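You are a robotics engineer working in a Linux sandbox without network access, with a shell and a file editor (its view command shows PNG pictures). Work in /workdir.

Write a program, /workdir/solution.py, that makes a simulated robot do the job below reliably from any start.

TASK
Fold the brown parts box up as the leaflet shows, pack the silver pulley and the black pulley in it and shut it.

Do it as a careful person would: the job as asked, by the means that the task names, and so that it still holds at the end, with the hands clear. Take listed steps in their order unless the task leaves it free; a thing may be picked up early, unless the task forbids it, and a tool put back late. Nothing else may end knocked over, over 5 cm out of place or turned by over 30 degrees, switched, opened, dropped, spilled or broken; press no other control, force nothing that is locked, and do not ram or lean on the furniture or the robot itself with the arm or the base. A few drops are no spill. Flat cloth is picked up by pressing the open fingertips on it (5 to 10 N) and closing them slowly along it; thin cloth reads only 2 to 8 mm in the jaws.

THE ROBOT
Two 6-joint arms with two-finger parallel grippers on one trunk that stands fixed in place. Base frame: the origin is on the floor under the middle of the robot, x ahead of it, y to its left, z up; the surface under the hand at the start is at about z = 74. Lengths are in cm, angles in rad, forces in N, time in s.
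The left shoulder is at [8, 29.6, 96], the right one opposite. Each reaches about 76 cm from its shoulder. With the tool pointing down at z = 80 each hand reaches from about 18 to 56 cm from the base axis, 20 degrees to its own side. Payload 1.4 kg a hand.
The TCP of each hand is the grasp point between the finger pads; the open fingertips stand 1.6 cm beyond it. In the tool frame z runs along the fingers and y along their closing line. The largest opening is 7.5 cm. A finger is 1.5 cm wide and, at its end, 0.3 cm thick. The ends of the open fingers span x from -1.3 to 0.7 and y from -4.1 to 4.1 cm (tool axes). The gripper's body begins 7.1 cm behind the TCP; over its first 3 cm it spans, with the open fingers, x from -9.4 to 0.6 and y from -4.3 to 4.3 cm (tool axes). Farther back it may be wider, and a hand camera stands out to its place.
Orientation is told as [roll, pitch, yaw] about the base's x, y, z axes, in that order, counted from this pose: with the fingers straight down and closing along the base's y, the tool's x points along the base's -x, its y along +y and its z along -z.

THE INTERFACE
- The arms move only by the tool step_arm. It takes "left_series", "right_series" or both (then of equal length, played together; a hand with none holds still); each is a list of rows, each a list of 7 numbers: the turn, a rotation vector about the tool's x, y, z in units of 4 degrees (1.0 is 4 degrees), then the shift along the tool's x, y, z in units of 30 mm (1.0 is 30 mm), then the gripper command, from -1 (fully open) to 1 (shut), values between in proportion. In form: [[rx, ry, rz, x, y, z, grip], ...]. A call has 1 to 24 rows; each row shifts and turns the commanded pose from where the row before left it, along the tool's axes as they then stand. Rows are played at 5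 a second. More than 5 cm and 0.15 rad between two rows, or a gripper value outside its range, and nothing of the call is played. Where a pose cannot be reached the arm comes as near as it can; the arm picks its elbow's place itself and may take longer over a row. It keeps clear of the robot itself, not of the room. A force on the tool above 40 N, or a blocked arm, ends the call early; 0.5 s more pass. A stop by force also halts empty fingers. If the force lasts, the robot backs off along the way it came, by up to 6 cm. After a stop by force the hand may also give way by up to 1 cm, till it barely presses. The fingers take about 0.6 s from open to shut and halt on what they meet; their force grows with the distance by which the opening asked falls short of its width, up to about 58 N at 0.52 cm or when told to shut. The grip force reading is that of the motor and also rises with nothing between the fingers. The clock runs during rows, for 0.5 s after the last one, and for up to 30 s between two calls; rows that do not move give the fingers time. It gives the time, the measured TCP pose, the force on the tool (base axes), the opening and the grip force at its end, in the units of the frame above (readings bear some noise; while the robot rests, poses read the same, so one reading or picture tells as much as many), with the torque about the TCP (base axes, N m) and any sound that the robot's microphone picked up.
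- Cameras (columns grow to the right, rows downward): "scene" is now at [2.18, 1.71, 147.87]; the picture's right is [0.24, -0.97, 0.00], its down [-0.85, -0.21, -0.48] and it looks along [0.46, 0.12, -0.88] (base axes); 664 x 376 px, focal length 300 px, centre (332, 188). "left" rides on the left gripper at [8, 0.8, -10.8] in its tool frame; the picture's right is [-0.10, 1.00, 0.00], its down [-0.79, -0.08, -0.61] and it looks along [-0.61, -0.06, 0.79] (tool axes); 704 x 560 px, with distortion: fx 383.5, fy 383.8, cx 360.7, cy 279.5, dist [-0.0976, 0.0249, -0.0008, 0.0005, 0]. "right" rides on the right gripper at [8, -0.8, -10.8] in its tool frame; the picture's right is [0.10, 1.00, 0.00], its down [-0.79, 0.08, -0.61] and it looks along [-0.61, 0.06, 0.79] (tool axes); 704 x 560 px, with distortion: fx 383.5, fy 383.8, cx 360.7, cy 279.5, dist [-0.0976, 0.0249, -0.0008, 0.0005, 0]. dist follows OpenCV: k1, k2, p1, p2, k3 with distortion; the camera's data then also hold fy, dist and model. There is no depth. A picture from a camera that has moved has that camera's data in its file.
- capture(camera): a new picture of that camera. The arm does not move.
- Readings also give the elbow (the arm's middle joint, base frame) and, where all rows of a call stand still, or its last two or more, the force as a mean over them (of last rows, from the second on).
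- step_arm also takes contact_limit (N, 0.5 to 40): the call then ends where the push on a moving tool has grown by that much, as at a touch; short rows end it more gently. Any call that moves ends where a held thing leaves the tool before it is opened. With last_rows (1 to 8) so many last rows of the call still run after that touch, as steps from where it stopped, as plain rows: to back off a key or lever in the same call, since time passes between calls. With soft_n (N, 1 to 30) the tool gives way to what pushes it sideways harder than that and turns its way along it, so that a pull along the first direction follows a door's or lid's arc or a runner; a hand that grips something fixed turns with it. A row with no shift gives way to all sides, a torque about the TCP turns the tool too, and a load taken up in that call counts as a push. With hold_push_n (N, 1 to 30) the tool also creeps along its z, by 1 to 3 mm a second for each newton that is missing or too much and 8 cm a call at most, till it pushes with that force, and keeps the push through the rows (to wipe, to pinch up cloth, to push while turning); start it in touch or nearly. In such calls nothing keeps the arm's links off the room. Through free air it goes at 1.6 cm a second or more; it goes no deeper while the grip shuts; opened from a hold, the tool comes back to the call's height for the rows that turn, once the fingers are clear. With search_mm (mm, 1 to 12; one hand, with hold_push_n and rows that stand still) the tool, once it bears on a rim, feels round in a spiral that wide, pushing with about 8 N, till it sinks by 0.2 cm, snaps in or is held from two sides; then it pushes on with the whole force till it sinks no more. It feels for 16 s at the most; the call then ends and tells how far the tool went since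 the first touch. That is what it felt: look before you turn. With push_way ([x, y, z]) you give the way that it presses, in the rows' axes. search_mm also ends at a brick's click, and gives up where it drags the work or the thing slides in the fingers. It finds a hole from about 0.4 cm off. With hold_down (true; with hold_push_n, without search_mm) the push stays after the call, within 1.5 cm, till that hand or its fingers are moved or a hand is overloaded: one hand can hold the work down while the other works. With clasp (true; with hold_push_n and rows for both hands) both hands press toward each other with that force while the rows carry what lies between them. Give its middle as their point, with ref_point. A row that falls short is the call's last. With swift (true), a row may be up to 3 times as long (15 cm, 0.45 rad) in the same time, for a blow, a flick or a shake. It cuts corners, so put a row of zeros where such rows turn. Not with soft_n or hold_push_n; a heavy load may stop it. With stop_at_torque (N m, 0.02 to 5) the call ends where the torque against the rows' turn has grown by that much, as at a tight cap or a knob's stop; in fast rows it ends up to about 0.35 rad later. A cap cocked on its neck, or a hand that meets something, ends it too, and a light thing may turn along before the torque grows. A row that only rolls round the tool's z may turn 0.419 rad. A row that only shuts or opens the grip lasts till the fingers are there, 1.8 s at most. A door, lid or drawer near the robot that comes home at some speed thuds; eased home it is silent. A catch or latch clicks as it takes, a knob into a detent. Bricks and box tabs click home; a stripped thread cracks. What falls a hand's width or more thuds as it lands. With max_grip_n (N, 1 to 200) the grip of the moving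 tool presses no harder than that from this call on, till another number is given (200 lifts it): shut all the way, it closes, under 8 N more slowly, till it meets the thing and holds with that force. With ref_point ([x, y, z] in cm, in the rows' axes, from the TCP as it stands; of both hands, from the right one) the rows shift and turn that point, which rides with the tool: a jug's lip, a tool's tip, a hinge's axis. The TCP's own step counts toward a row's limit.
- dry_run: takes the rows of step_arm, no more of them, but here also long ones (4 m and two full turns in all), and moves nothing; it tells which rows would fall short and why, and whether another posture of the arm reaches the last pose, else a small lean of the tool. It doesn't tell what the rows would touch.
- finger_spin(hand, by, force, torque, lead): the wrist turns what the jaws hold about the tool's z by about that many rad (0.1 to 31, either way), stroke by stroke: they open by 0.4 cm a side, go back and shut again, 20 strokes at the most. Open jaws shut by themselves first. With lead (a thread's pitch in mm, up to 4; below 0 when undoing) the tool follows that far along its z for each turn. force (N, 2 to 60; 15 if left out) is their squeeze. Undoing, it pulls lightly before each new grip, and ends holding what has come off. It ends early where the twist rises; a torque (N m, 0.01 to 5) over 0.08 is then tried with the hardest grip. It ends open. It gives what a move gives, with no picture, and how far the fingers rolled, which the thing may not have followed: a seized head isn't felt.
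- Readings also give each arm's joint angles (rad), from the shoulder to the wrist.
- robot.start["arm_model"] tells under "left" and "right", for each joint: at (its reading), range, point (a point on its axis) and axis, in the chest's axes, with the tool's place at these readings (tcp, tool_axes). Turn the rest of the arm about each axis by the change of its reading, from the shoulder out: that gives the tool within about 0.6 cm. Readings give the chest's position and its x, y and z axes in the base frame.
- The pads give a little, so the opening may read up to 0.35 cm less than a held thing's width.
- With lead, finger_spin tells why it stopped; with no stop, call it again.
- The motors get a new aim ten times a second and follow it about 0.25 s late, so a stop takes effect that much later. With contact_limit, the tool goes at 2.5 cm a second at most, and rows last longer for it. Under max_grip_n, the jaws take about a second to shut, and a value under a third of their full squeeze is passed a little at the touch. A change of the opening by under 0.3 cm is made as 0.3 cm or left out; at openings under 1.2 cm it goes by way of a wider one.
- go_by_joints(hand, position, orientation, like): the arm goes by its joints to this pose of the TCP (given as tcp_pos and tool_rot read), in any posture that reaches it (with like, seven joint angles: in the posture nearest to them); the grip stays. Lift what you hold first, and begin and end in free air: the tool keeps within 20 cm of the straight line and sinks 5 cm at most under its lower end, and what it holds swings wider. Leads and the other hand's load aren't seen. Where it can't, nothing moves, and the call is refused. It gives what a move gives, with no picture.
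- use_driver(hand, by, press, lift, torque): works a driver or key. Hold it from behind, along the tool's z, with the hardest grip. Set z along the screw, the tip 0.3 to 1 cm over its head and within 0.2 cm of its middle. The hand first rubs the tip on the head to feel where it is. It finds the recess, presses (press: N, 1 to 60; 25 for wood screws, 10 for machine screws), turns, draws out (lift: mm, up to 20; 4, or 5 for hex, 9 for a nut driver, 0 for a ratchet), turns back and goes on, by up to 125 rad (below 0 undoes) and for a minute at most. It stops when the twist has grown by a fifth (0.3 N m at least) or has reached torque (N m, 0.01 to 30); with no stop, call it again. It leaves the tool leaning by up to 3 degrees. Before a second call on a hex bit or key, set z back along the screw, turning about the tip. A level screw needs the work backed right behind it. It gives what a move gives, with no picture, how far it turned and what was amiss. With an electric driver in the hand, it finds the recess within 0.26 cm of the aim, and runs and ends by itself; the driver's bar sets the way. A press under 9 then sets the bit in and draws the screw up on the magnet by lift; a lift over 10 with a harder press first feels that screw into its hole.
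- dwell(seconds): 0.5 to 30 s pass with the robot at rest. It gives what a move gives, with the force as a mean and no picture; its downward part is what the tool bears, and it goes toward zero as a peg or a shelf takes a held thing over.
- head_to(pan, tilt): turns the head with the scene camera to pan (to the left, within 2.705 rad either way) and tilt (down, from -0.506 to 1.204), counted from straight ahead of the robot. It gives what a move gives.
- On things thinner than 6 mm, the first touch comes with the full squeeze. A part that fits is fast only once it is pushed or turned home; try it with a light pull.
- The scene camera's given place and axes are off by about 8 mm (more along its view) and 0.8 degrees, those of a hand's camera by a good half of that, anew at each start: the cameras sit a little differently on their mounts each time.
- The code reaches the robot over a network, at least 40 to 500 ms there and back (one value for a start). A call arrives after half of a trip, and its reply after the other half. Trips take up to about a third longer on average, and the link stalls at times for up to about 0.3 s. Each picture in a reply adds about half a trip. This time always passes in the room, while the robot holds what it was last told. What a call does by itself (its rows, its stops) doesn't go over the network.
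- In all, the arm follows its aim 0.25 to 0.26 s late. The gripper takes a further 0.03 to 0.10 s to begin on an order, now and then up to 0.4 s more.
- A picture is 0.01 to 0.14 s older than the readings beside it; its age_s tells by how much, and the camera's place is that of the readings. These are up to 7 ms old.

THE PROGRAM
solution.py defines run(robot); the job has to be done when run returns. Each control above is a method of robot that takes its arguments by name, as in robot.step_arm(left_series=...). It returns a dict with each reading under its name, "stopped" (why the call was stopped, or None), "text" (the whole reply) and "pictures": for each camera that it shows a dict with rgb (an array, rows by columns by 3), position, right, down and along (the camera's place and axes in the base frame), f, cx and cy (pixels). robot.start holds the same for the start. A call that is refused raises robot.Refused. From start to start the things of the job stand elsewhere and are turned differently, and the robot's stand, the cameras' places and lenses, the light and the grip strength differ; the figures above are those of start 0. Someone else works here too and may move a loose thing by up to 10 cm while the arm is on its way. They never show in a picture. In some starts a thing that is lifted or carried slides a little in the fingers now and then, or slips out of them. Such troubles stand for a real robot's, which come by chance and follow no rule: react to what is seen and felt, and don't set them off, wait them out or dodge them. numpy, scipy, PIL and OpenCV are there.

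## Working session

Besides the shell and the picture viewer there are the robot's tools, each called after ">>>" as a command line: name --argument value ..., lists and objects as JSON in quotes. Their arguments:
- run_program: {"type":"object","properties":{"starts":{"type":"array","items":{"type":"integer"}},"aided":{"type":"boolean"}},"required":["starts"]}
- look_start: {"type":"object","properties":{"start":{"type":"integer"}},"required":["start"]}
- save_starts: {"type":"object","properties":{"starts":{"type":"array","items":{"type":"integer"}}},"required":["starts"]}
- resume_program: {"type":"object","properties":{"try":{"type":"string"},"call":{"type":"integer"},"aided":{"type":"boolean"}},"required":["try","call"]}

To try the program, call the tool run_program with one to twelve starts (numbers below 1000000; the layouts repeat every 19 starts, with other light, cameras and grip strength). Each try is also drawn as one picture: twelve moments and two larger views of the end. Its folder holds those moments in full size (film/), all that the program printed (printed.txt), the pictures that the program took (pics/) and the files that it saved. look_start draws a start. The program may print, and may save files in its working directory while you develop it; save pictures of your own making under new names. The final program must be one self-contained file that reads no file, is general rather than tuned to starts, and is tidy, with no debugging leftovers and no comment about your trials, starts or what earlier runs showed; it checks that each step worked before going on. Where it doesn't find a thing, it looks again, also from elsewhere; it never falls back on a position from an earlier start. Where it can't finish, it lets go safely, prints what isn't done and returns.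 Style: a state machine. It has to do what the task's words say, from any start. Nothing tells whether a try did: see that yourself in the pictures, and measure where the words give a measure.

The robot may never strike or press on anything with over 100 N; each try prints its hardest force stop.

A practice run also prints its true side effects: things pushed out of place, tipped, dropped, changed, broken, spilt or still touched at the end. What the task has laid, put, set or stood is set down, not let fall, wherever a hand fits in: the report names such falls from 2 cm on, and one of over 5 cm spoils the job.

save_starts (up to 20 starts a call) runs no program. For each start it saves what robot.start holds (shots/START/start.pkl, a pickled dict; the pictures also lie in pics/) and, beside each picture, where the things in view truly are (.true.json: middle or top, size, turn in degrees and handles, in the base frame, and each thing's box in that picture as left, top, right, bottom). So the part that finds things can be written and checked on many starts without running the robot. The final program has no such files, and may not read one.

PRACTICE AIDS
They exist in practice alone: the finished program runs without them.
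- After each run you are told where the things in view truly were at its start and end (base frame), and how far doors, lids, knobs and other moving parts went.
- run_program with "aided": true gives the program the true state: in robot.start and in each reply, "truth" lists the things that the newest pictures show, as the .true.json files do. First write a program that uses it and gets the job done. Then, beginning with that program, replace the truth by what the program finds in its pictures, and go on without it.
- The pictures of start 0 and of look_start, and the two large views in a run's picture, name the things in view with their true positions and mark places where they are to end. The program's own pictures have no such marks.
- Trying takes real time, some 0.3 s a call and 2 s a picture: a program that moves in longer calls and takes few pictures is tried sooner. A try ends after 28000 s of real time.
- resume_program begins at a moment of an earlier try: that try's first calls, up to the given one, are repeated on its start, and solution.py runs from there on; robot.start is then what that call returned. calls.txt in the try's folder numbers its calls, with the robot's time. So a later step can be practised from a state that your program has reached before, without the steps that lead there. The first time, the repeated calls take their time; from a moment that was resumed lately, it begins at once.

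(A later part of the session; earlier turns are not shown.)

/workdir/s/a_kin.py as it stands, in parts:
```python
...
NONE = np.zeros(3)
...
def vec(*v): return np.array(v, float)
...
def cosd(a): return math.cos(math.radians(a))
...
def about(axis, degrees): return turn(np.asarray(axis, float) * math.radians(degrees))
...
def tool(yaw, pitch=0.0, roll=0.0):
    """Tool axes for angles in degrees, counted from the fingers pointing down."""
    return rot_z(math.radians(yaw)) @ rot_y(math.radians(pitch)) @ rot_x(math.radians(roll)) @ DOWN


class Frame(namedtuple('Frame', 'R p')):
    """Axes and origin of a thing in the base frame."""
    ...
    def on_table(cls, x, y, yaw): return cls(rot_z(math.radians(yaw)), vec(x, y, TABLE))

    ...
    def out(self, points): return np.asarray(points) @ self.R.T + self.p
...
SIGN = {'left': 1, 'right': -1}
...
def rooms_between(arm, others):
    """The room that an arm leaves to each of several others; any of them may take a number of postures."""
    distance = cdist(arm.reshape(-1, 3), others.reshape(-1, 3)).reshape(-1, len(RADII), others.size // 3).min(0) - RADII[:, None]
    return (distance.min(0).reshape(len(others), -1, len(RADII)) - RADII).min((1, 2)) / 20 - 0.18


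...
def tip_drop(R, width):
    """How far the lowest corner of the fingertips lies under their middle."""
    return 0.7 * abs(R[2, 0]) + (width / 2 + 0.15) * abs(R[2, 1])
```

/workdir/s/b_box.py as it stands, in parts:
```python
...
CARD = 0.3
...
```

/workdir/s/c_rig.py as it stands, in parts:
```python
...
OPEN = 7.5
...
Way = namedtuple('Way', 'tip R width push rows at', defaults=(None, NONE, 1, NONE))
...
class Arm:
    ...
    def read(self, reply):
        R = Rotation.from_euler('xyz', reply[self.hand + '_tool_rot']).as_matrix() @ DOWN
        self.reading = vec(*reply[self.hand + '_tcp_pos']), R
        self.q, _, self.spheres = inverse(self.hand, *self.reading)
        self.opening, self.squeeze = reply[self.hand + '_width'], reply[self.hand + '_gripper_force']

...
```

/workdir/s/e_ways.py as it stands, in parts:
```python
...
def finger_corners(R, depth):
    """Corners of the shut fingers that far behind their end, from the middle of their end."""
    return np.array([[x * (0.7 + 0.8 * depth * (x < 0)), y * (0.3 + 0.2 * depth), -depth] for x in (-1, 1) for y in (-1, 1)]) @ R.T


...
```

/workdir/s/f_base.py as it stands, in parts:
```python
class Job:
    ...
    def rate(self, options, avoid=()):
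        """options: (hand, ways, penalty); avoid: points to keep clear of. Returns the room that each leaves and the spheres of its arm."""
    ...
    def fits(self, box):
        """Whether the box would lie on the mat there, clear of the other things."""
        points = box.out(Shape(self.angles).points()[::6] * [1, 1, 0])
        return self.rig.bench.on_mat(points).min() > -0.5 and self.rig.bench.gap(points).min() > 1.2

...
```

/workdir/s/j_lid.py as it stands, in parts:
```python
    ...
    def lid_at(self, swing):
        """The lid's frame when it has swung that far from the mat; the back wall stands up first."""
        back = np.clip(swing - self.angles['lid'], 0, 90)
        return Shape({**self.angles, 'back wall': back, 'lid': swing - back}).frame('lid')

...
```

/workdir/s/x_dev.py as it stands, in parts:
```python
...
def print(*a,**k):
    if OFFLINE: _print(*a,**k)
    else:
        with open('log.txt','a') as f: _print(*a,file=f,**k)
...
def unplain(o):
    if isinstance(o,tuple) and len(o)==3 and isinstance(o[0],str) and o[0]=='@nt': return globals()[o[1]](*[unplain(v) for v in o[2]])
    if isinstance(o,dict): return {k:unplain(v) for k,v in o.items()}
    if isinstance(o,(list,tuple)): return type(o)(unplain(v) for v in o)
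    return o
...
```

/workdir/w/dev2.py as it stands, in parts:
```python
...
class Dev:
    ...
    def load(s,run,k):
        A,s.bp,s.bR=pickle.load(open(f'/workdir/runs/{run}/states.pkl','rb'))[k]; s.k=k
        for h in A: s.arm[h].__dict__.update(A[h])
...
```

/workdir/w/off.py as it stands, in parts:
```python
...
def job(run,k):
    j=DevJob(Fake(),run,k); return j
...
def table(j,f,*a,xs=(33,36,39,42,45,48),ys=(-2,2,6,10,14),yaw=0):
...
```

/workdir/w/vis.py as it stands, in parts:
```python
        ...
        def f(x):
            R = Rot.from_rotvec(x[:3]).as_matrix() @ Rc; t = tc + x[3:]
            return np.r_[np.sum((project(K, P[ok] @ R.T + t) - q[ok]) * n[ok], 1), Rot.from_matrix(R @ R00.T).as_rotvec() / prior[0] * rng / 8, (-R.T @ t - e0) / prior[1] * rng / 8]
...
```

```bash
cd /workdir; cat s/a_kin.py | sed -n 1,141p
```

```text
import math
from collections import namedtuple
from contextlib import suppress
from itertools import product

import cv2
import numpy as np
from scipy.optimize import least_squares
from scipy.spatial.distance import cdist
from scipy.spatial.transform import Rotation

# ---------------------------------------------------------------- geometry helpers

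X, Y, Z = np.eye(3)
NONE = np.zeros(3)
DOWN = np.diag([-1., 1., -1.])      # tool axes with the fingers straight down
TABLE = 74.0


def vec(*v): return np.array(v, float)
def unit(v): return np.asarray(v, float) / np.linalg.norm(v)
def sind(a): return math.sin(math.radians(a))
def cosd(a): return math.cos(math.radians(a))
def turn(v): return Rotation.from_rotvec(v).as_matrix()
def rotvec(R): return Rotation.from_matrix(R).as_rotvec()
def about(axis, degrees): return turn(np.asarray(axis, float) * math.radians(degrees))
def rot_x(a): return np.array([[1, 0, 0], [0, math.cos(a), -math.sin(a)], [0, math.sin(a), math.cos(a)]])
def rot_y(a): return np.array([[math.cos(a), 0, math.sin(a)], [0, 1, 0], [-math.sin(a), 0, math.cos(a)]])
def rot_z(a): return np.array([[math.cos(a), -math.sin(a), 0], [math.sin(a), math.cos(a), 0], [0, 0, 1]])


def tool(yaw, pitch=0.0, roll=0.0):
    """Tool axes for angles in degrees, counted from the fingers pointing down."""
    return rot_z(math.radians(yaw)) @ rot_y(math.radians(pitch)) @ rot_x(math.radians(roll)) @ DOWN


class Frame(namedtuple('Frame', 'R p')):
    """Axes and origin of a thing in the base frame."""

    @classmethod
    def on_table(cls, x, y, yaw): return cls(rot_z(math.radians(yaw)), vec(x, y, TABLE))

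    @property
    def yaw(self): return math.degrees(math.atan2(self.R[1, 0], self.R[0, 0]))
    def flat(self): return Frame.on_table(*self.p[:2], self.yaw)
    def out(self, points): return np.asarray(points) @ self.R.T + self.p
    def into(self, points): return (np.asarray(points) - self.p) @ self.R


BASE = Frame(np.eye(3), NONE)


def apart(a, b):
    """How far two places on the table differ; four degrees count as a centimetre."""
    return math.hypot(*(a.p - b.p)[:2], (a.yaw - b.yaw) / 4)


# ---------------------------------------------------------------- arm kinematics

SIGN = {'left': 1, 'right': -1}
OTHER = {'left': 'right', 'right': 'left'}
LOWEST = vec(-2.583, -1.536, 0.035, -1.536, 0.035, -2.059)
HIGHEST = vec(3.019, 2.059, 3.054, 1.536, 3.107, 2.059)
STIFFNESS = vec(80, 80, 80, 10, 10, 10)         # N m per rad
UPPER_ARM, FOREARM, ELBOW_BEND, WRIST = 26.4, math.hypot(24.5, 6), math.atan2(6, 24.5), 7.4
FLANGE_TO_TCP = vec(-4.4, 0, -16.63)
TIP = vec(-0.27, 0, 1.82)                       # end of the fingers in the tool frame
APEX = vec(0.52, 0, 1.5)                        # the corner of a fingertip that the hand camera sees
# Spheres (x, y, z, radius; tool frame) round a hand, and the radii along the forearm and wrist.
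HAND = np.array([[-.4, 1, -.39, 1.19], [-4.47, 1.73, -5.44, 1.03], [-2.13, 4.88, -6.69, 1.34], [-6.83, 4.81, -9.3, .3],
                 [-6.24, 1.21, -17.13, 5.43], [9.8, 1.2, -11.6, 1.7], [2.35, .47, -12.92, 1.4]])
HAND = np.r_[HAND, HAND * [1, -1, 1, 1]]
RADII = np.r_[HAND[:, 3], 5, 4.5, 4, 4, 4, 4.09, 3.37, 3.43]
BULK = np.r_[HAND[:, 2] < -6, [True] * 8]       # the spheres that are not on the fingers


def shoulder(hand): return vec(6, 30 * SIGN[hand], 96)


def forward(hand, q):
    """TCP, tool axes and the Jacobian of the fingertips for six joint angles."""
    s = SIGN[hand]
    A = rot_z(-s * q[0])
    across, points = A[:, 1], [shoulder(hand), shoulder(hand) + 2 * A[:, 0]]
    for angle, link in ((q[1], (0, 0, UPPER_ARM)), (q[2] - math.pi / 2, (24.5, 0, 6)), (q[3] - math.pi / 2, (0, 0, -WRIST))):
        A = A @ rot_y(angle)
        points.append(points[-1] + A @ link)
    B = A @ rot_x(s * (q[4] - math.pi / 2)) @ rot_z(s * q[5])
    tcp, R = points[4] + B @ FLANGE_TO_TCP, B @ DOWN
    axes = np.array([-s * Z, across, across, across, s * A[:, 0], s * B[:, 2]])
    return tcp, R, np.c_[np.cross(axes, tcp + R @ TIP - np.array(points + points[4:])), axes].T


def inverse(hand, tcp, R):
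    """Joint angles, their margin to the limits and the arm's spheres, for one pose or an array of poses."""
    s, A = SIGN[hand], R @ DOWN
    flange = tcp - A @ FLANGE_TO_TCP
    W = flange - shoulder(hand)
    azimuth = np.arctan2(W[..., 1], W[..., 0])
    c, n = np.cos(azimuth), np.sin(azimuth)
    ahead = c[..., None] * A[..., 0, :] + n[..., None] * A[..., 1, :]
    aside = c[..., None] * A[..., 1, :] - n[..., None] * A[..., 0, :]
    tilt = np.arctan2(ahead[..., 2], A[..., 2, 2])
    r, z = np.hypot(W[..., 0], W[..., 1]) - 2 + WRIST * np.sin(tilt), W[..., 2] + WRIST * np.cos(tilt)
    span = np.hypot(r, z)
    bend = np.arccos(np.clip((span ** 2 - UPPER_ARM ** 2 - FOREARM ** 2) / (2 * UPPER_ARM * FOREARM), -1, 1))
    lift = np.arctan2(r, z) - np.arctan2(FOREARM * np.sin(bend), UPPER_ARM + FOREARM * np.cos(bend))
    q = np.stack([-s * azimuth, lift, bend + ELBOW_BEND, tilt - lift - bend - ELBOW_BEND + math.pi,
                  math.pi / 2 - s * np.arcsin(np.clip(aside[..., 2], -1, 1)), s * np.arctan2(aside[..., 0], aside[..., 1])], -1)
    margin = np.minimum(np.minimum(q - LOWEST, HIGHEST - q).min(-1), (UPPER_ARM + FOREARM - span) / 10)

    def point(r, z): return shoulder(hand) + np.stack([(r + 2) * c, (r + 2) * n, z], -1)
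    elbow, wrist = point(UPPER_ARM * np.sin(lift), UPPER_ARM * np.cos(lift)), point(r, z)
    links = np.stack([elbow + t * (wrist - elbow) for t in np.linspace(0, 1, 6)] + [(wrist + flange) / 2, flange], -2)
    return q, margin, np.concatenate([tcp[..., None, :] + np.einsum('...ij,kj->...ki', R, HAND[:, :3]), links], -2)


def gap_to_body(spheres):
    """Clearance to the plate that carries both arms."""
    dx, dz = spheres[..., 0] - 17.6, np.abs(spheres[..., 2] - 83.5) - 2.8
    return (np.hypot(np.maximum(dx, 0), np.maximum(dz, 0)) + np.minimum(np.maximum(dx, dz), 0) - RADII).min(-1)


def rooms_between(arm, others):
    """The room that an arm leaves to each of several others; any of them may take a number of postures."""
    distance = cdist(arm.reshape(-1, 3), others.reshape(-1, 3)).reshape(-1, len(RADII), others.size // 3).min(0) - RADII[:, None]
    return (distance.min(0).reshape(len(others), -1, len(RADII)) - RADII).min((1, 2)) / 20 - 0.18


def gap_to_hand(points, tips, R, widths):
    """Least clearance between some points and the fingers and body of a hand, for an array of poses."""
    x, y, z = np.moveaxis(np.einsum('...ji,...nj->...ni', R, points - tips[..., None, :]), -1, 0)
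    aside = np.abs(y) - widths[..., None] / 2
    finger = np.max([z, x - 0.85, (-x - 0.75 + 0.8 * z) / 1.28, -aside, aside - 0.3 + 0.2 * z, -z - 9], 0)
    return np.minimum(finger, np.max([z + 8.9, x - 1, -x - 9.2, np.abs(y) - 4.9], 0)).min(-1)


def tip_drop(R, width):
    """How far the lowest corner of the fingertips lies under their middle."""
    return 0.7 * abs(R[2, 0]) + (width / 2 + 0.15) * abs(R[2, 1])
```

```bash
cd /workdir; cat > w/e.py <<'EOF'
exec(open('/workdir/w/off.py').read())
j=job('156_start7',828)
self=j
now, handover, lean = 26,153,16
def pushing(pusher, swing, off=0.0):
    _, yaw, slant, x = pusher
    R, lid = about(X, -np.interp(swing, (80, 125), (slant, 40))) @ tool(yaw), self.lid_at(swing)
    reach = (np.r_[finger_corners(R, 0), finger_corners(R, 3)] @ lid.R[:, 2]).max()
    return Way(lid.out(vec(x, np.interp(swing, (25, 100, handover), (24, 25, 19)), -CARD / 2 - reach - off)), R, 0.0)
def backing(pusher, x, off=NONE, push=0.0, rows=1):
    R = about(X, -25) @ tool(pusher[1])
    return Way(vec(x, 8.16 + CARD / 2 - finger_corners(R, 0)[:, 1].min(), 2.4) + off, R, 0.0, -Y * push, rows)
def guiding(guide, swing, ahead=0.0, off=0.0, roll=lean, pull=0.0, press=0.0, rows=1):
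    _, yaw, pitch, x = guide
    lid, Q = self.lid_at(swing), about(X, 180 + roll)
    rear = vec(x, 27.5 - OPEN / cosd(lean) + ahead, -CARD / 2 - off - tip_drop(tool(yaw, pitch), 0))
    return Way(lid.out(rear - Q @ Y * OPEN / 2), lid.R @ Q @ tool(yaw, pitch), OPEN, lid.R @ vec(0, -pull, press), rows)
pushers = list(product(SIGN, range(-120, 121, 30), (45, 55), (-5, -2, 2, 5)))
guides = list(product(SIGN, (0, 180), (-20, -10, 0, 10), (-3, 0, 3)))
options = [(p[0], [pushing(p, handover), backing(p, 0)], 0) for p in pushers]
whole = [(p[0], [pushing(p, now, 2)] + [pushing(p, swing) for swing in (75, 110)], 0) for p in pushers]
second = [(g[0], [guiding(g, handover, 3, 5), guiding(g, handover, 3), guiding(g, 172), guiding(g, 180, roll=-4)], 0) for g in guides]
print([ (w.tip.round(1), w.R[:,2].round(2)) for w in options[0][1]+whole[0][1]+second[0][1]])
for yaw in (-15,0,15):
  for y in (0,5,10):
    row=[]
    for x in (34,38,42,46):
        j.box=Frame.on_table(x,y,yaw)
        r1,s1=j.rate(options); r0=j.rate(whole)[0]; r2,s2=j.rate(second)
        best=(-9,)
        for i in range(len(options)):
            m=np.array([g[0]!=pushers[i][0] for g in guides]); b=rooms_between(s1[i],s2)
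            w=np.where(m,np.minimum(np.minimum(min(r1[i],r0[i]),r2),b),-9); k=w.argmax()
            if w[k]>best[0]: best=(w[k],r0[i],r1[i],r2[k],b[k])
        row.append('[%.2f %.2f %.2f| %.2f: %.2f %.2f %.2f %.2f]'%(r0.max(),r1.max(),r2.max(),*best))
    print(yaw,y,*row)
EOF
python3 w/e.py; grep -n "def room" -A22 s/c_rig.py
```

```text
[(array([-5. ,  2.1,  7.5]), array([ 0.  , -0.64, -0.77])), (array([0. , 9. , 2.4]), array([ 0.  , -0.42, -0.91])), (array([-5. , 25.1,  1.5]), array([ 0.  , -0.71, -0.71])), (array([-5. , 13.9, 15.7]), array([ 0.  , -0.71, -0.71])), (array([-5. ,  4.6, 15.3]), array([ 0.  , -0.66, -0.75])), (array([-3. , -2.6, 14.4]), array([ 0.34, -0.18, -0.92])), (array([-3. , -4.8,  9.9]), array([ 0.34, -0.18, -0.92])), (array([-3. , -3.1,  5. ]), array([ 0.34,  0.13, -0.93])), (array([-3. , -3.2,  4.7]), array([ 0.34, -0.07, -0.94]))]
-15 0 [0.49 0.87 0.53| 0.03: 0.27 0.77 0.15 0.03] [0.44 0.86 0.67| 0.01: 0.20 0.77 0.01 0.01] [0.34 0.74 0.77| -0.00: 0.16 0.67 0.06 -0.00] [0.18 0.60 0.75| -0.08: 0.02 0.42 -0.02 -0.08]
-15 5 [0.37 0.84 0.53| 0.01: 0.23 0.77 0.01 0.01] [0.31 0.84 0.67| -0.00: 0.19 0.77 0.16 -0.00] [0.19 0.72 0.79| -0.02: -0.02 0.66 0.10 -0.00] [0.10 0.58 0.84| -0.10: -0.04 0.04 -0.01 -0.10]
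-15 10 [0.24 0.84 0.53| 0.00: 0.12 0.12 0.00 0.02] [0.20 0.80 0.67| -0.09: 0.08 0.73 -0.09 -0.07] [0.09 0.71 0.83| -0.23: 0.04 0.69 -0.23 -0.22] [-0.11 0.57 0.87| -0.26: -0.26 0.37 -0.26 -0.19]
0 0 [0.61 0.88 0.51| 0.02: 0.56 0.48 0.15 0.02] [0.61 0.95 0.62| 0.05: 0.55 0.84 0.07 0.05] [0.61 0.95 0.58| 0.05: 0.48 0.74 0.45 0.05] [0.61 0.91 0.49| 0.05: 0.23 0.35 0.41 0.05]
0 5 [0.61 0.86 0.63| 0.02: 0.53 0.48 0.15 0.02] [0.61 0.90 0.77| 0.03: 0.51 0.77 0.07 0.03] [0.59 0.89 0.80| 0.03: 0.43 0.77 0.30 0.03] [0.53 0.85 0.78| 0.03: 0.30 0.72 0.15 0.03]
0 10 [0.47 0.84 0.63| 0.00: 0.37 0.48 0.00 0.01] [0.47 0.86 0.77| 0.01: 0.29 0.77 0.07 0.01] [0.45 0.86 0.87| -0.09: 0.20 0.74 -0.09 -0.04] [0.41 0.81 0.88| -0.19: -0.09 0.66 -0.19 -0.17]
15 0 [0.35 0.72 0.45| 0.02: 0.09 0.15 0.06 0.02] [0.52 0.88 0.56| 0.04: 0.49 0.50 0.16 0.04] [0.56 0.96 0.56| 0.04: 0.55 0.84 0.55 0.04] [0.56 0.96 0.57| 0.04: 0.55 0.84 0.57 0.04]
15 5 [0.48 0.63 0.59| 0.02: 0.09 0.15 0.06 0.02] [0.52 0.80 0.68| 0.04: 0.49 0.50 0.16 0.04] [0.56 0.96 0.67| 0.04: 0.55 0.84 0.48 0.04] [0.56 0.96 0.57| 0.04: 0.55 0.84 0.33 0.04]
15 10 [0.61 0.58 0.68| 0.02: 0.09 0.15 0.06 0.02] [0.61 0.76 0.81| 0.04: 0.49 0.50 0.16 0.04] [0.61 0.94 0.78| 0.04: 0.55 0.84 0.18 0.04] [0.61 0.94 0.74| -0.04: 0.54 0.84 -0.04 0.04]
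107:    def room(self, hand, tip, R):
108-        """How comfortably an arm takes a pose (below 0: not at all), and its spheres."""
109-        _, margin, spheres = self.arms[hand].posture(tip, R)
110-        # A pose under the table stands for a hand that presses on it.
111-        held_up = spheres + self.arms[hand].shift + Z * np.maximum(TABLE - tip[..., None, 2:], 0)
112-        gap = np.minimum(gap_to_body(spheres), (held_up[..., 2] - RADII - TABLE + 1)[..., BULK].min(-1))
113-        if self.bench:
114-            gap = np.minimum(gap, (self.bench.gap(held_up) - RADII).min(-1))
115-        return np.minimum(margin, gap / 10), spheres
116-
117-    def move(self, ways, frame=BASE, pace=3.0, **options):
118-        """Take the fingertips of one or both hands through their ways, given in that frame."""
119-        tracks = {}
120-        for hand, path in ways.items():
121-            arm, tracks[hand] = self.arms[hand], []
122-            for way in path:
123-                (tip0, R0), tip, R, push = arm.goal, frame.out(way.tip), frame.R @ way.R, frame.R @ way.push
124-                spin, width = rotvec(R0.T @ R), arm.width if way.width is None else way.width
125-                n = math.ceil(max(np.linalg.norm(tip - tip0) / pace, np.linalg.norm(spin) / (0.04 * pace),
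126-                                  np.linalg.norm(push - arm.push) / 3, way.rows) - 1e-6)
127-                for t in np.arange(1, n + 1) / n:
128-                    pose = arm.command(tip0 + t * (tip - tip0), R0 @ turn(t * spin), arm.push + t * (push - arm.push), frame.R @ way.at)
129-                    tracks[hand].append((*pose, arm.width + t * (width - arm.width)))
```

```bash
cd /workdir; python3 - <<'EOF'
s=open('w/e.py').read()
s=s.replace("(24, 25, 19)","(24, 25, CY)").replace("(slant, 40)","(slant, SL)").replace("guiding(g, handover, 3, 5)","up(guiding(g, handover, 3))").replace("now, handover, lean = 26,153,16","now, handover, lean = 26,153,16\nCY=float(sys.argv[1]);SL=float(sys.argv[2])\ndef up(w): return w._replace(tip=w.tip+5*Z)")
s=s.replace("print([ (w","#").replace("'[%.2f %.2f %.2f| %.2f: %.2f %.2f %.2f %.2f]'%(r0.max(),r1.max(),r2.max(),*best)","'%.2f(%.2f)'%(best[0],best[4])").replace("(-15,0,15)","(0,12)").replace("(-5, -2, 2, 5)","(-6, -3, 0, 3, 6)")
open('w/e.py','w').write(s)
EOF
python3 w/e.py 19 40; python3 w/e.py 17.5 45
```

```text
0 0 0.07(0.07) 0.07(0.07) 0.07(0.07) 0.07(0.07)
0 5 0.07(0.07) 0.07(0.07) 0.07(0.07) 0.07(0.07)
0 10 0.07(0.07) 0.07(0.07) 0.07(0.07) -0.07(-0.01)
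12 0 0.06(0.06) 0.06(0.06) 0.06(0.06) 0.06(0.06)
12 5 0.06(0.06) 0.06(0.06) 0.06(0.06) 0.06(0.06)
12 10 0.06(0.06) 0.06(0.06) 0.06(0.06) 0.05(0.06)
0 0 0.08(0.08) 0.08(0.08) 0.14(0.14) 0.14(0.14)
0 5 0.08(0.08) 0.08(0.08) 0.14(0.14) 0.12(0.12)
0 10 0.08(0.08) 0.07(0.12) 0.12(0.12) -0.07(-0.04)
12 0 0.07(0.07) 0.13(0.13) 0.13(0.13) 0.13(0.13)
12 5 0.07(0.07) 0.13(0.13) 0.13(0.13) 0.13(0.13)
12 10 0.07(0.07) 0.13(0.13) 0.13(0.13) 0.05(0.11)
```

```bash
cd /workdir; python3 - <<'EOF'
import cv2,numpy as np,glob
ims=[cv2.imread(glob.glob(f'shots/{k}/pics/*scene.png')[0]) for k in (16,10,6,1)]
cv2.imwrite('w/a.png',np.vstack([np.hstack(ims[:2]),np.hstack(ims[2:])]))
EOF
cat w/chain.py | cut -c1-220; grep -n "class Bench" -A62 s/d_eye.py
```

```text
exec(open('/workdir/w/off.py').read())
B=unplain(pickle.load(open('/workdir/w/benches.pkl','rb')))
def chain(n):
    j=job('147_start7',518); j.rig.bench=B[n]; B[n].pulleys=[vec(36,-26),vec(45,-26)]
    j.angles=dict.fromkeys(j.angles,0.0); j.choose_home(); j.box=Frame.on_table(*j.home)
    out=[f'L{n} leaflet {B[n].leaflet.p[:2]} {B[n].leaflet.yaw:.0f} home {j.home}:']
    def note(*a):
        if a[0]=='relocate': out.append(f'[{a[2]:.2f}>{a[3]}]')
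        if a[0]=='worth': out.append('%.2f'%a[2]); raise Stop
    j.note=note; j.drag=lambda g: setattr(j,'box',g)
    def step(label,f,*a,**then):
        out.append(label)
        try: f(*a)
        except Stop: pass
        except Setback: out.append('XXX')
        j.angles.update({k:then[v] for k,v in SHORT.items() if v in then})
    step('RS',j.pinch_at,'right side',RS=90,RFE=-22,RBE=-22); step('LS',j.pinch_at,'left side',LS=90,LFE=-22,LBE=-22)
    for e in ('right front ear','right back ear','left front ear','left back ear'): step(SHORT[e],j.fold_ear,e,**{SHORT[e]:90})
    step('IW',j.pinch_at,'inner wall',IW=45,WT=45); step('FW',j.pinch_at,'front wall',FW=28); step('lock',j.lock,FW=90,IW=90,WT=90)
    step('FL',j.pinch_at,'flap',FL=50); step('RW',j.pinch_at,'right wing',RW=94); step('LW',j.pinch_at,'left wing',LW=94)
    step('BW',j.raise_back,BW=25); step('lid',j.close_lid)
    print(' '.join(out),flush=True)
for n in map(int,sys.argv[1:]): chain(n)
221:class Bench:
222-    """The mat, and the leaflet and the loose pulleys on it."""
223-
224-    def __init__(self, view):
225-        self.pulleys = []
226-        blank = cv2.convexHull(view.project(view.box.out(RIM)).astype('i4'))
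227-        covered = cv2.fillConvexPoly(np.zeros(view.mat.shape, 'u1'), blank, 1)
228-        beside = (cv2.dilate(covered, disc(15)) > 0) & view.mat
229-        mat = view.mat & (np.abs(view.red - np.median(view.red[beside])) < 0.22)
230-        labels = cv2.connectedComponents(cv2.morphologyEx(mat.astype('u1'), cv2.MORPH_OPEN, disc(5)), connectivity=4)[1]
231-        main = labels == np.argmax(np.bincount(labels[beside])[1:]) + 1
232-        corners = cv2.convexHull(np.argwhere(main | (covered > 0) & view.card)[:, ::-1].astype('i4'))
233-        self.outline = view.on_level(corners, TABLE)[:, :2].astype('f4')
234-
235-        def border(inset):
236-            return np.array([vec(0, y, 0) + unit(LEAFLET_TOP) * inset for y in np.linspace(-20, 20, 20)] +
237-                            [LEAFLET_TOP * t + Y * side * (LEAFLET_HALF - inset) for t in np.linspace(0.04, 0.25, 6) for side in (-1, 1)])
238-        contrast, place = cv2.GaussianBlur((~view.card & ~view.mat).astype('f4') - view.mat, (0, 0), 1), vec(66, 15, 0)
239-        for inset, reaches, steps in ((2, (24, 33, 36), (1.5, 1.5, 4)), (0.6, (2, 2, 4), (0.25, 0.5, 1))):
240-            places, scores = search(view, contrast, border(inset), border(-inset), *map(around, place, reaches, steps))
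241-            place = places[np.argmax(scores)]
242-        self.leaflet = Frame.on_table(*place)
243-
244-    def on_mat(self, points):
245-        """How far inside the mat's edge points lie."""
246-        return np.array([cv2.pointPolygonTest(self.outline, (float(p[0]), float(p[1])), True) for p in points])
247-
248-    def leaflet_gap(self, points):
249-        x, y, z = np.moveaxis(self.leaflet.into(points), -1, 0)
250-        return np.max([(z * LEAFLET_TOP[0] - x * LEAFLET_TOP[2]) / np.linalg.norm(LEAFLET_TOP), np.abs(y) - LEAFLET_HALF, z - LEAFLET_TOP[2]], 0)
251-
252-    def gap(self, points):
253-        """How far points are from the leaflet and the loose pulleys."""
254-        return np.min([self.leaflet_gap(points)] + [np.maximum(np.linalg.norm(points[..., :2] - place, axis=-1) - PULLEY_RADIUS, points[..., 2] - TABLE - PULLEY_HEIGHT)
255-                                                    for place in self.pulleys], 0)
256-
257-    def spot_pulleys(self, view, arms):
258-        """The two best round things in a scene picture that are neither mat nor card, nor part of an arm or the leaflet."""
259-        dark = view.rgb[..., 0] < 0.45 * view.level
260-        contrast = cv2.GaussianBlur((~view.mat & (~view.card | dark | (view.red > 0.35))).astype('f4'), (0, 0), 0.7)
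261-        places, scores = search(view, contrast, np.r_[ring(0.8, 2.4, 6), ring(2, 2.4)], ring(4.2, 1.6), np.arange(16, 80, 0.5), np.arange(-50, 50, 0.5))
262-        found = []
263-        while len(found) < 2 and scores.max() > 0.4:
264-            top = vec(*places[np.argmax(scores), :2], TABLE + PULLEY_HEIGHT)
265-            scores[np.linalg.norm(places[:, :2] - top[:2], axis=1) < 4] = 0
266-            sight = top + np.outer(np.arange(60), unit(view.camera.p - top))
267-            hidden = min(self.leaflet_gap(sight).min(), *((cdist(sight, arm.spheres) - RADII).min() for arm in arms)) < 2.5
268-            if self.on_mat([top])[0] > 0 and not hidden:
269-                found.append(top[:2])
270-        return found
271-
272-
273-def ring_place(view, near, reach, level=0.0):
274-    """The place of the pulley whose red ring a hand's picture shows within that reach of a place, or None."""
275-    contrast, top = np.clip(view.red, 0, 0.5).astype('f4'), level + PULLEY_HEIGHT
276-    for reach, step in ((reach, 0.25), (0.3, 0.05)):
277-        places, scores = search(view, contrast, ring(1.5, top), np.r_[ring(0.9, top), ring(2.1, top)], around(near[0], reach, step), around(near[1], reach, step))
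278-        near = places[np.argmax(scores), :2]
279-    return near if scores.max() > 0.2 else None
```

View /workdir/w/a.png

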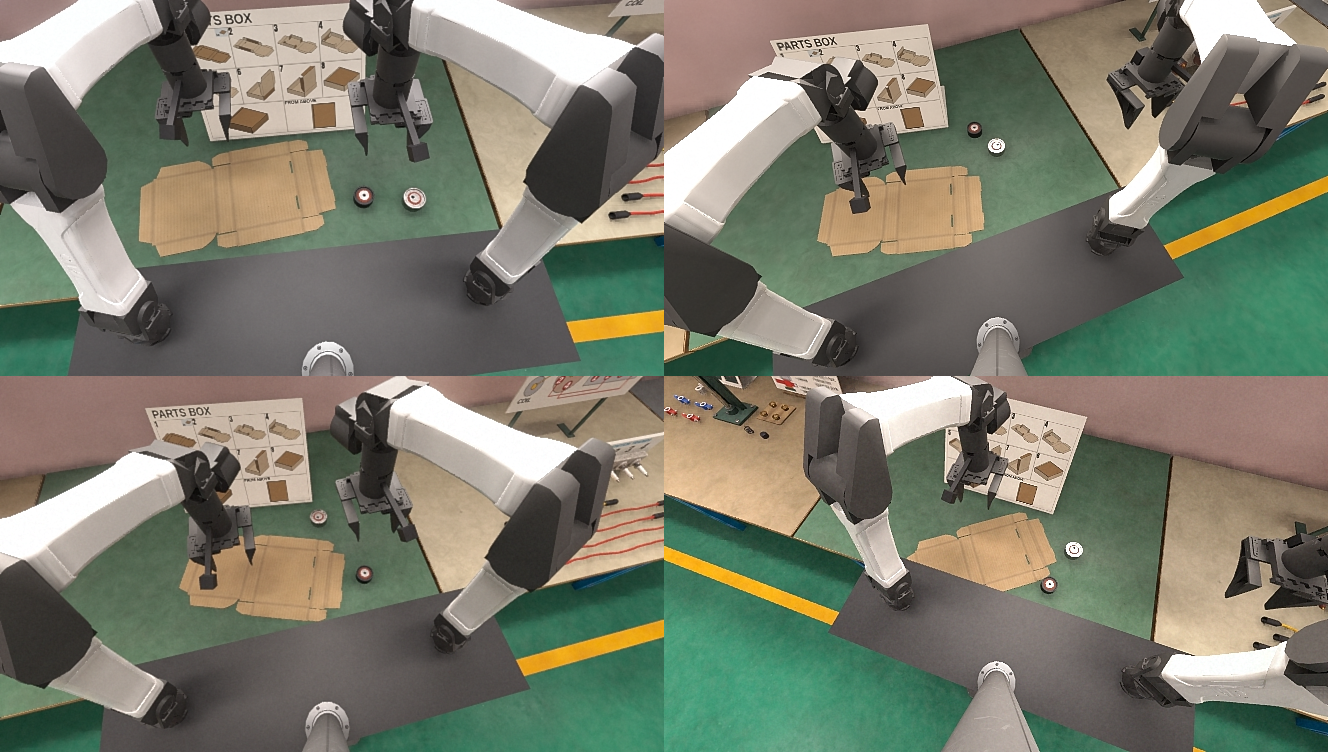

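```bash
cd /workdir; cat > w/e.py <<'EOF'
exec(open('/workdir/w/off.py').read())
B=unplain(pickle.load(open('/workdir/w/benches.pkl','rb')))
j=job('147_start7',518)
j.angles=dict.fromkeys(j.angles,0.0); j.angles.update({'left side':90,'right side':90,'right front ear':90,'right back ear':90,'left front ear':-22,'left back ear':-22})
if sys.argv[1]=='fit':
  for n in (16,10,6,1,12,0,9):
    j.rig.bench=B[n]; B[n].pulleys=[vec(36,-26),vec(45,-26)]
    print(n,B[n].leaflet.p[:2],round(B[n].leaflet.yaw))
    for y in (0,8,16):
        row=[]
        for yaw in (-24,-12,0,12,24):
            ok=[x for x in np.arange(28,48,.5) if j.fits(Frame.on_table(x,y,yaw))]
            row.append('%4.1f-%4.1f'%(min(ok),max(ok)) if ok else '    -    ')
        print('   ',y,*row)
else:
  j.rig.bench=B[7]; B[7].pulleys=[]; t=time.time()
  for yaw in (-20,0,20): table(j,'fold_ear',sys.argv[1],xs=(34,36,38,40),ys=(0,8,16),yaw=yaw)
  print(time.time()-t)
EOF
python3 w/e.py fit; python3 w/e.py 'left front ear' > w/o1 & python3 w/e.py 'left back ear' > w/o2; wait; paste w/o1 w/o2
```

```text
16 [51.  6.] -1
    0     -     31.5-33.0 30.5-38.0 35.0-37.5     -    
    8     -     31.5-34.0 30.5-38.0 35.0-37.5     -    
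    16     -     31.5-37.0 30.5-40.0 35.0-37.5     -    
10 [56.5  9.5] 21
    0     -         -         -         -         -    
    8     -         -     34.0-34.5     -         -    
    16     -     32.5-32.5 31.0-37.0 35.5-39.0     -    
6 [61.  11.5] 0
    0     -         -         -         -         -    
    8 34.0-38.5 32.5-39.0 31.0-36.5     -         -    
    16 34.0-39.0 32.0-43.5 30.5-41.0 35.5-39.0     -    
1 [52.75 20.  ] 1
    0     -     33.5-34.5 31.5-39.5 36.5-42.0 40.5-41.0
    8     -     33.5-34.5 31.5-39.0 36.5-40.0     -    
    16     -     33.5-34.0 31.5-39.0 36.0-40.0     -    
12 [64.5  7. ] 18
    0     -     33.5-36.0 32.0-39.5 37.0-43.0 41.0-47.5
    8     -         -         -         -         -    
    16     -         -         -         -         -    
0 [57.75 18.  ] 18
    0 33.0-35.0 31.5-38.0 30.0-42.0 34.5-47.0 38.5-47.5
    8     -     31.5-35.5 30.0-39.5 34.5-44.5 38.5-47.5
    16     -         -     30.0-32.5 34.5-36.5 38.5-41.5
9 [60.25 16.5 ] 4
    0 33.5-37.5 32.0-41.5 30.0-46.5 35.0-47.5 39.0-47.5
    8 33.5-37.0 32.0-41.0 30.0-46.0 35.0-47.5 39.0-45.5
    16 33.5-36.5 32.0-41.0 30.0-45.5 35.0-47.5 39.0-45.0
fold_ear ('left front ear',) yaw -20	fold_ear ('left back ear',) yaw -20
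0 [ -inf  -inf -0.58 -0.33]	0 [0.07 0.13 0.19 0.21]
8 [ -inf  -inf -0.58 -0.33]	8 [0.07 0.13 0.19 0.21]
16 [ -inf -0.95 -0.6  -0.29]	16 [0.09 0.13 0.2  0.19]
fold_ear ('left front ear',) yaw 0	fold_ear ('left back ear',) yaw 0
0 [ -inf -0.4  -0.15 -0.08]	0 [-0.64 -0.22 -0.07 -0.  ]
8 [ -inf -0.4  -0.21 -0.17]	8 [-0.64 -0.21 -0.02  0.07]
16 [ -inf -0.4  -0.29 -0.14]	16 [-0.64 -0.21 -0.02  0.08]
fold_ear ('left front ear',) yaw 20	fold_ear ('left back ear',) yaw 20
0 [-0.08  0.09  0.16  0.19]	0 [ -inf -0.72 -0.38 -0.27]
8 [-0.09 -0.09 -0.04  0.01]	8 [ -inf -0.72 -0.38 -0.2 ]
16 [-0.09 -0.09 -0.04 -0.  ]	16 [ -inf -0.72 -0.38 -0.2 ]
47.051883697509766	42.75177550315857
```

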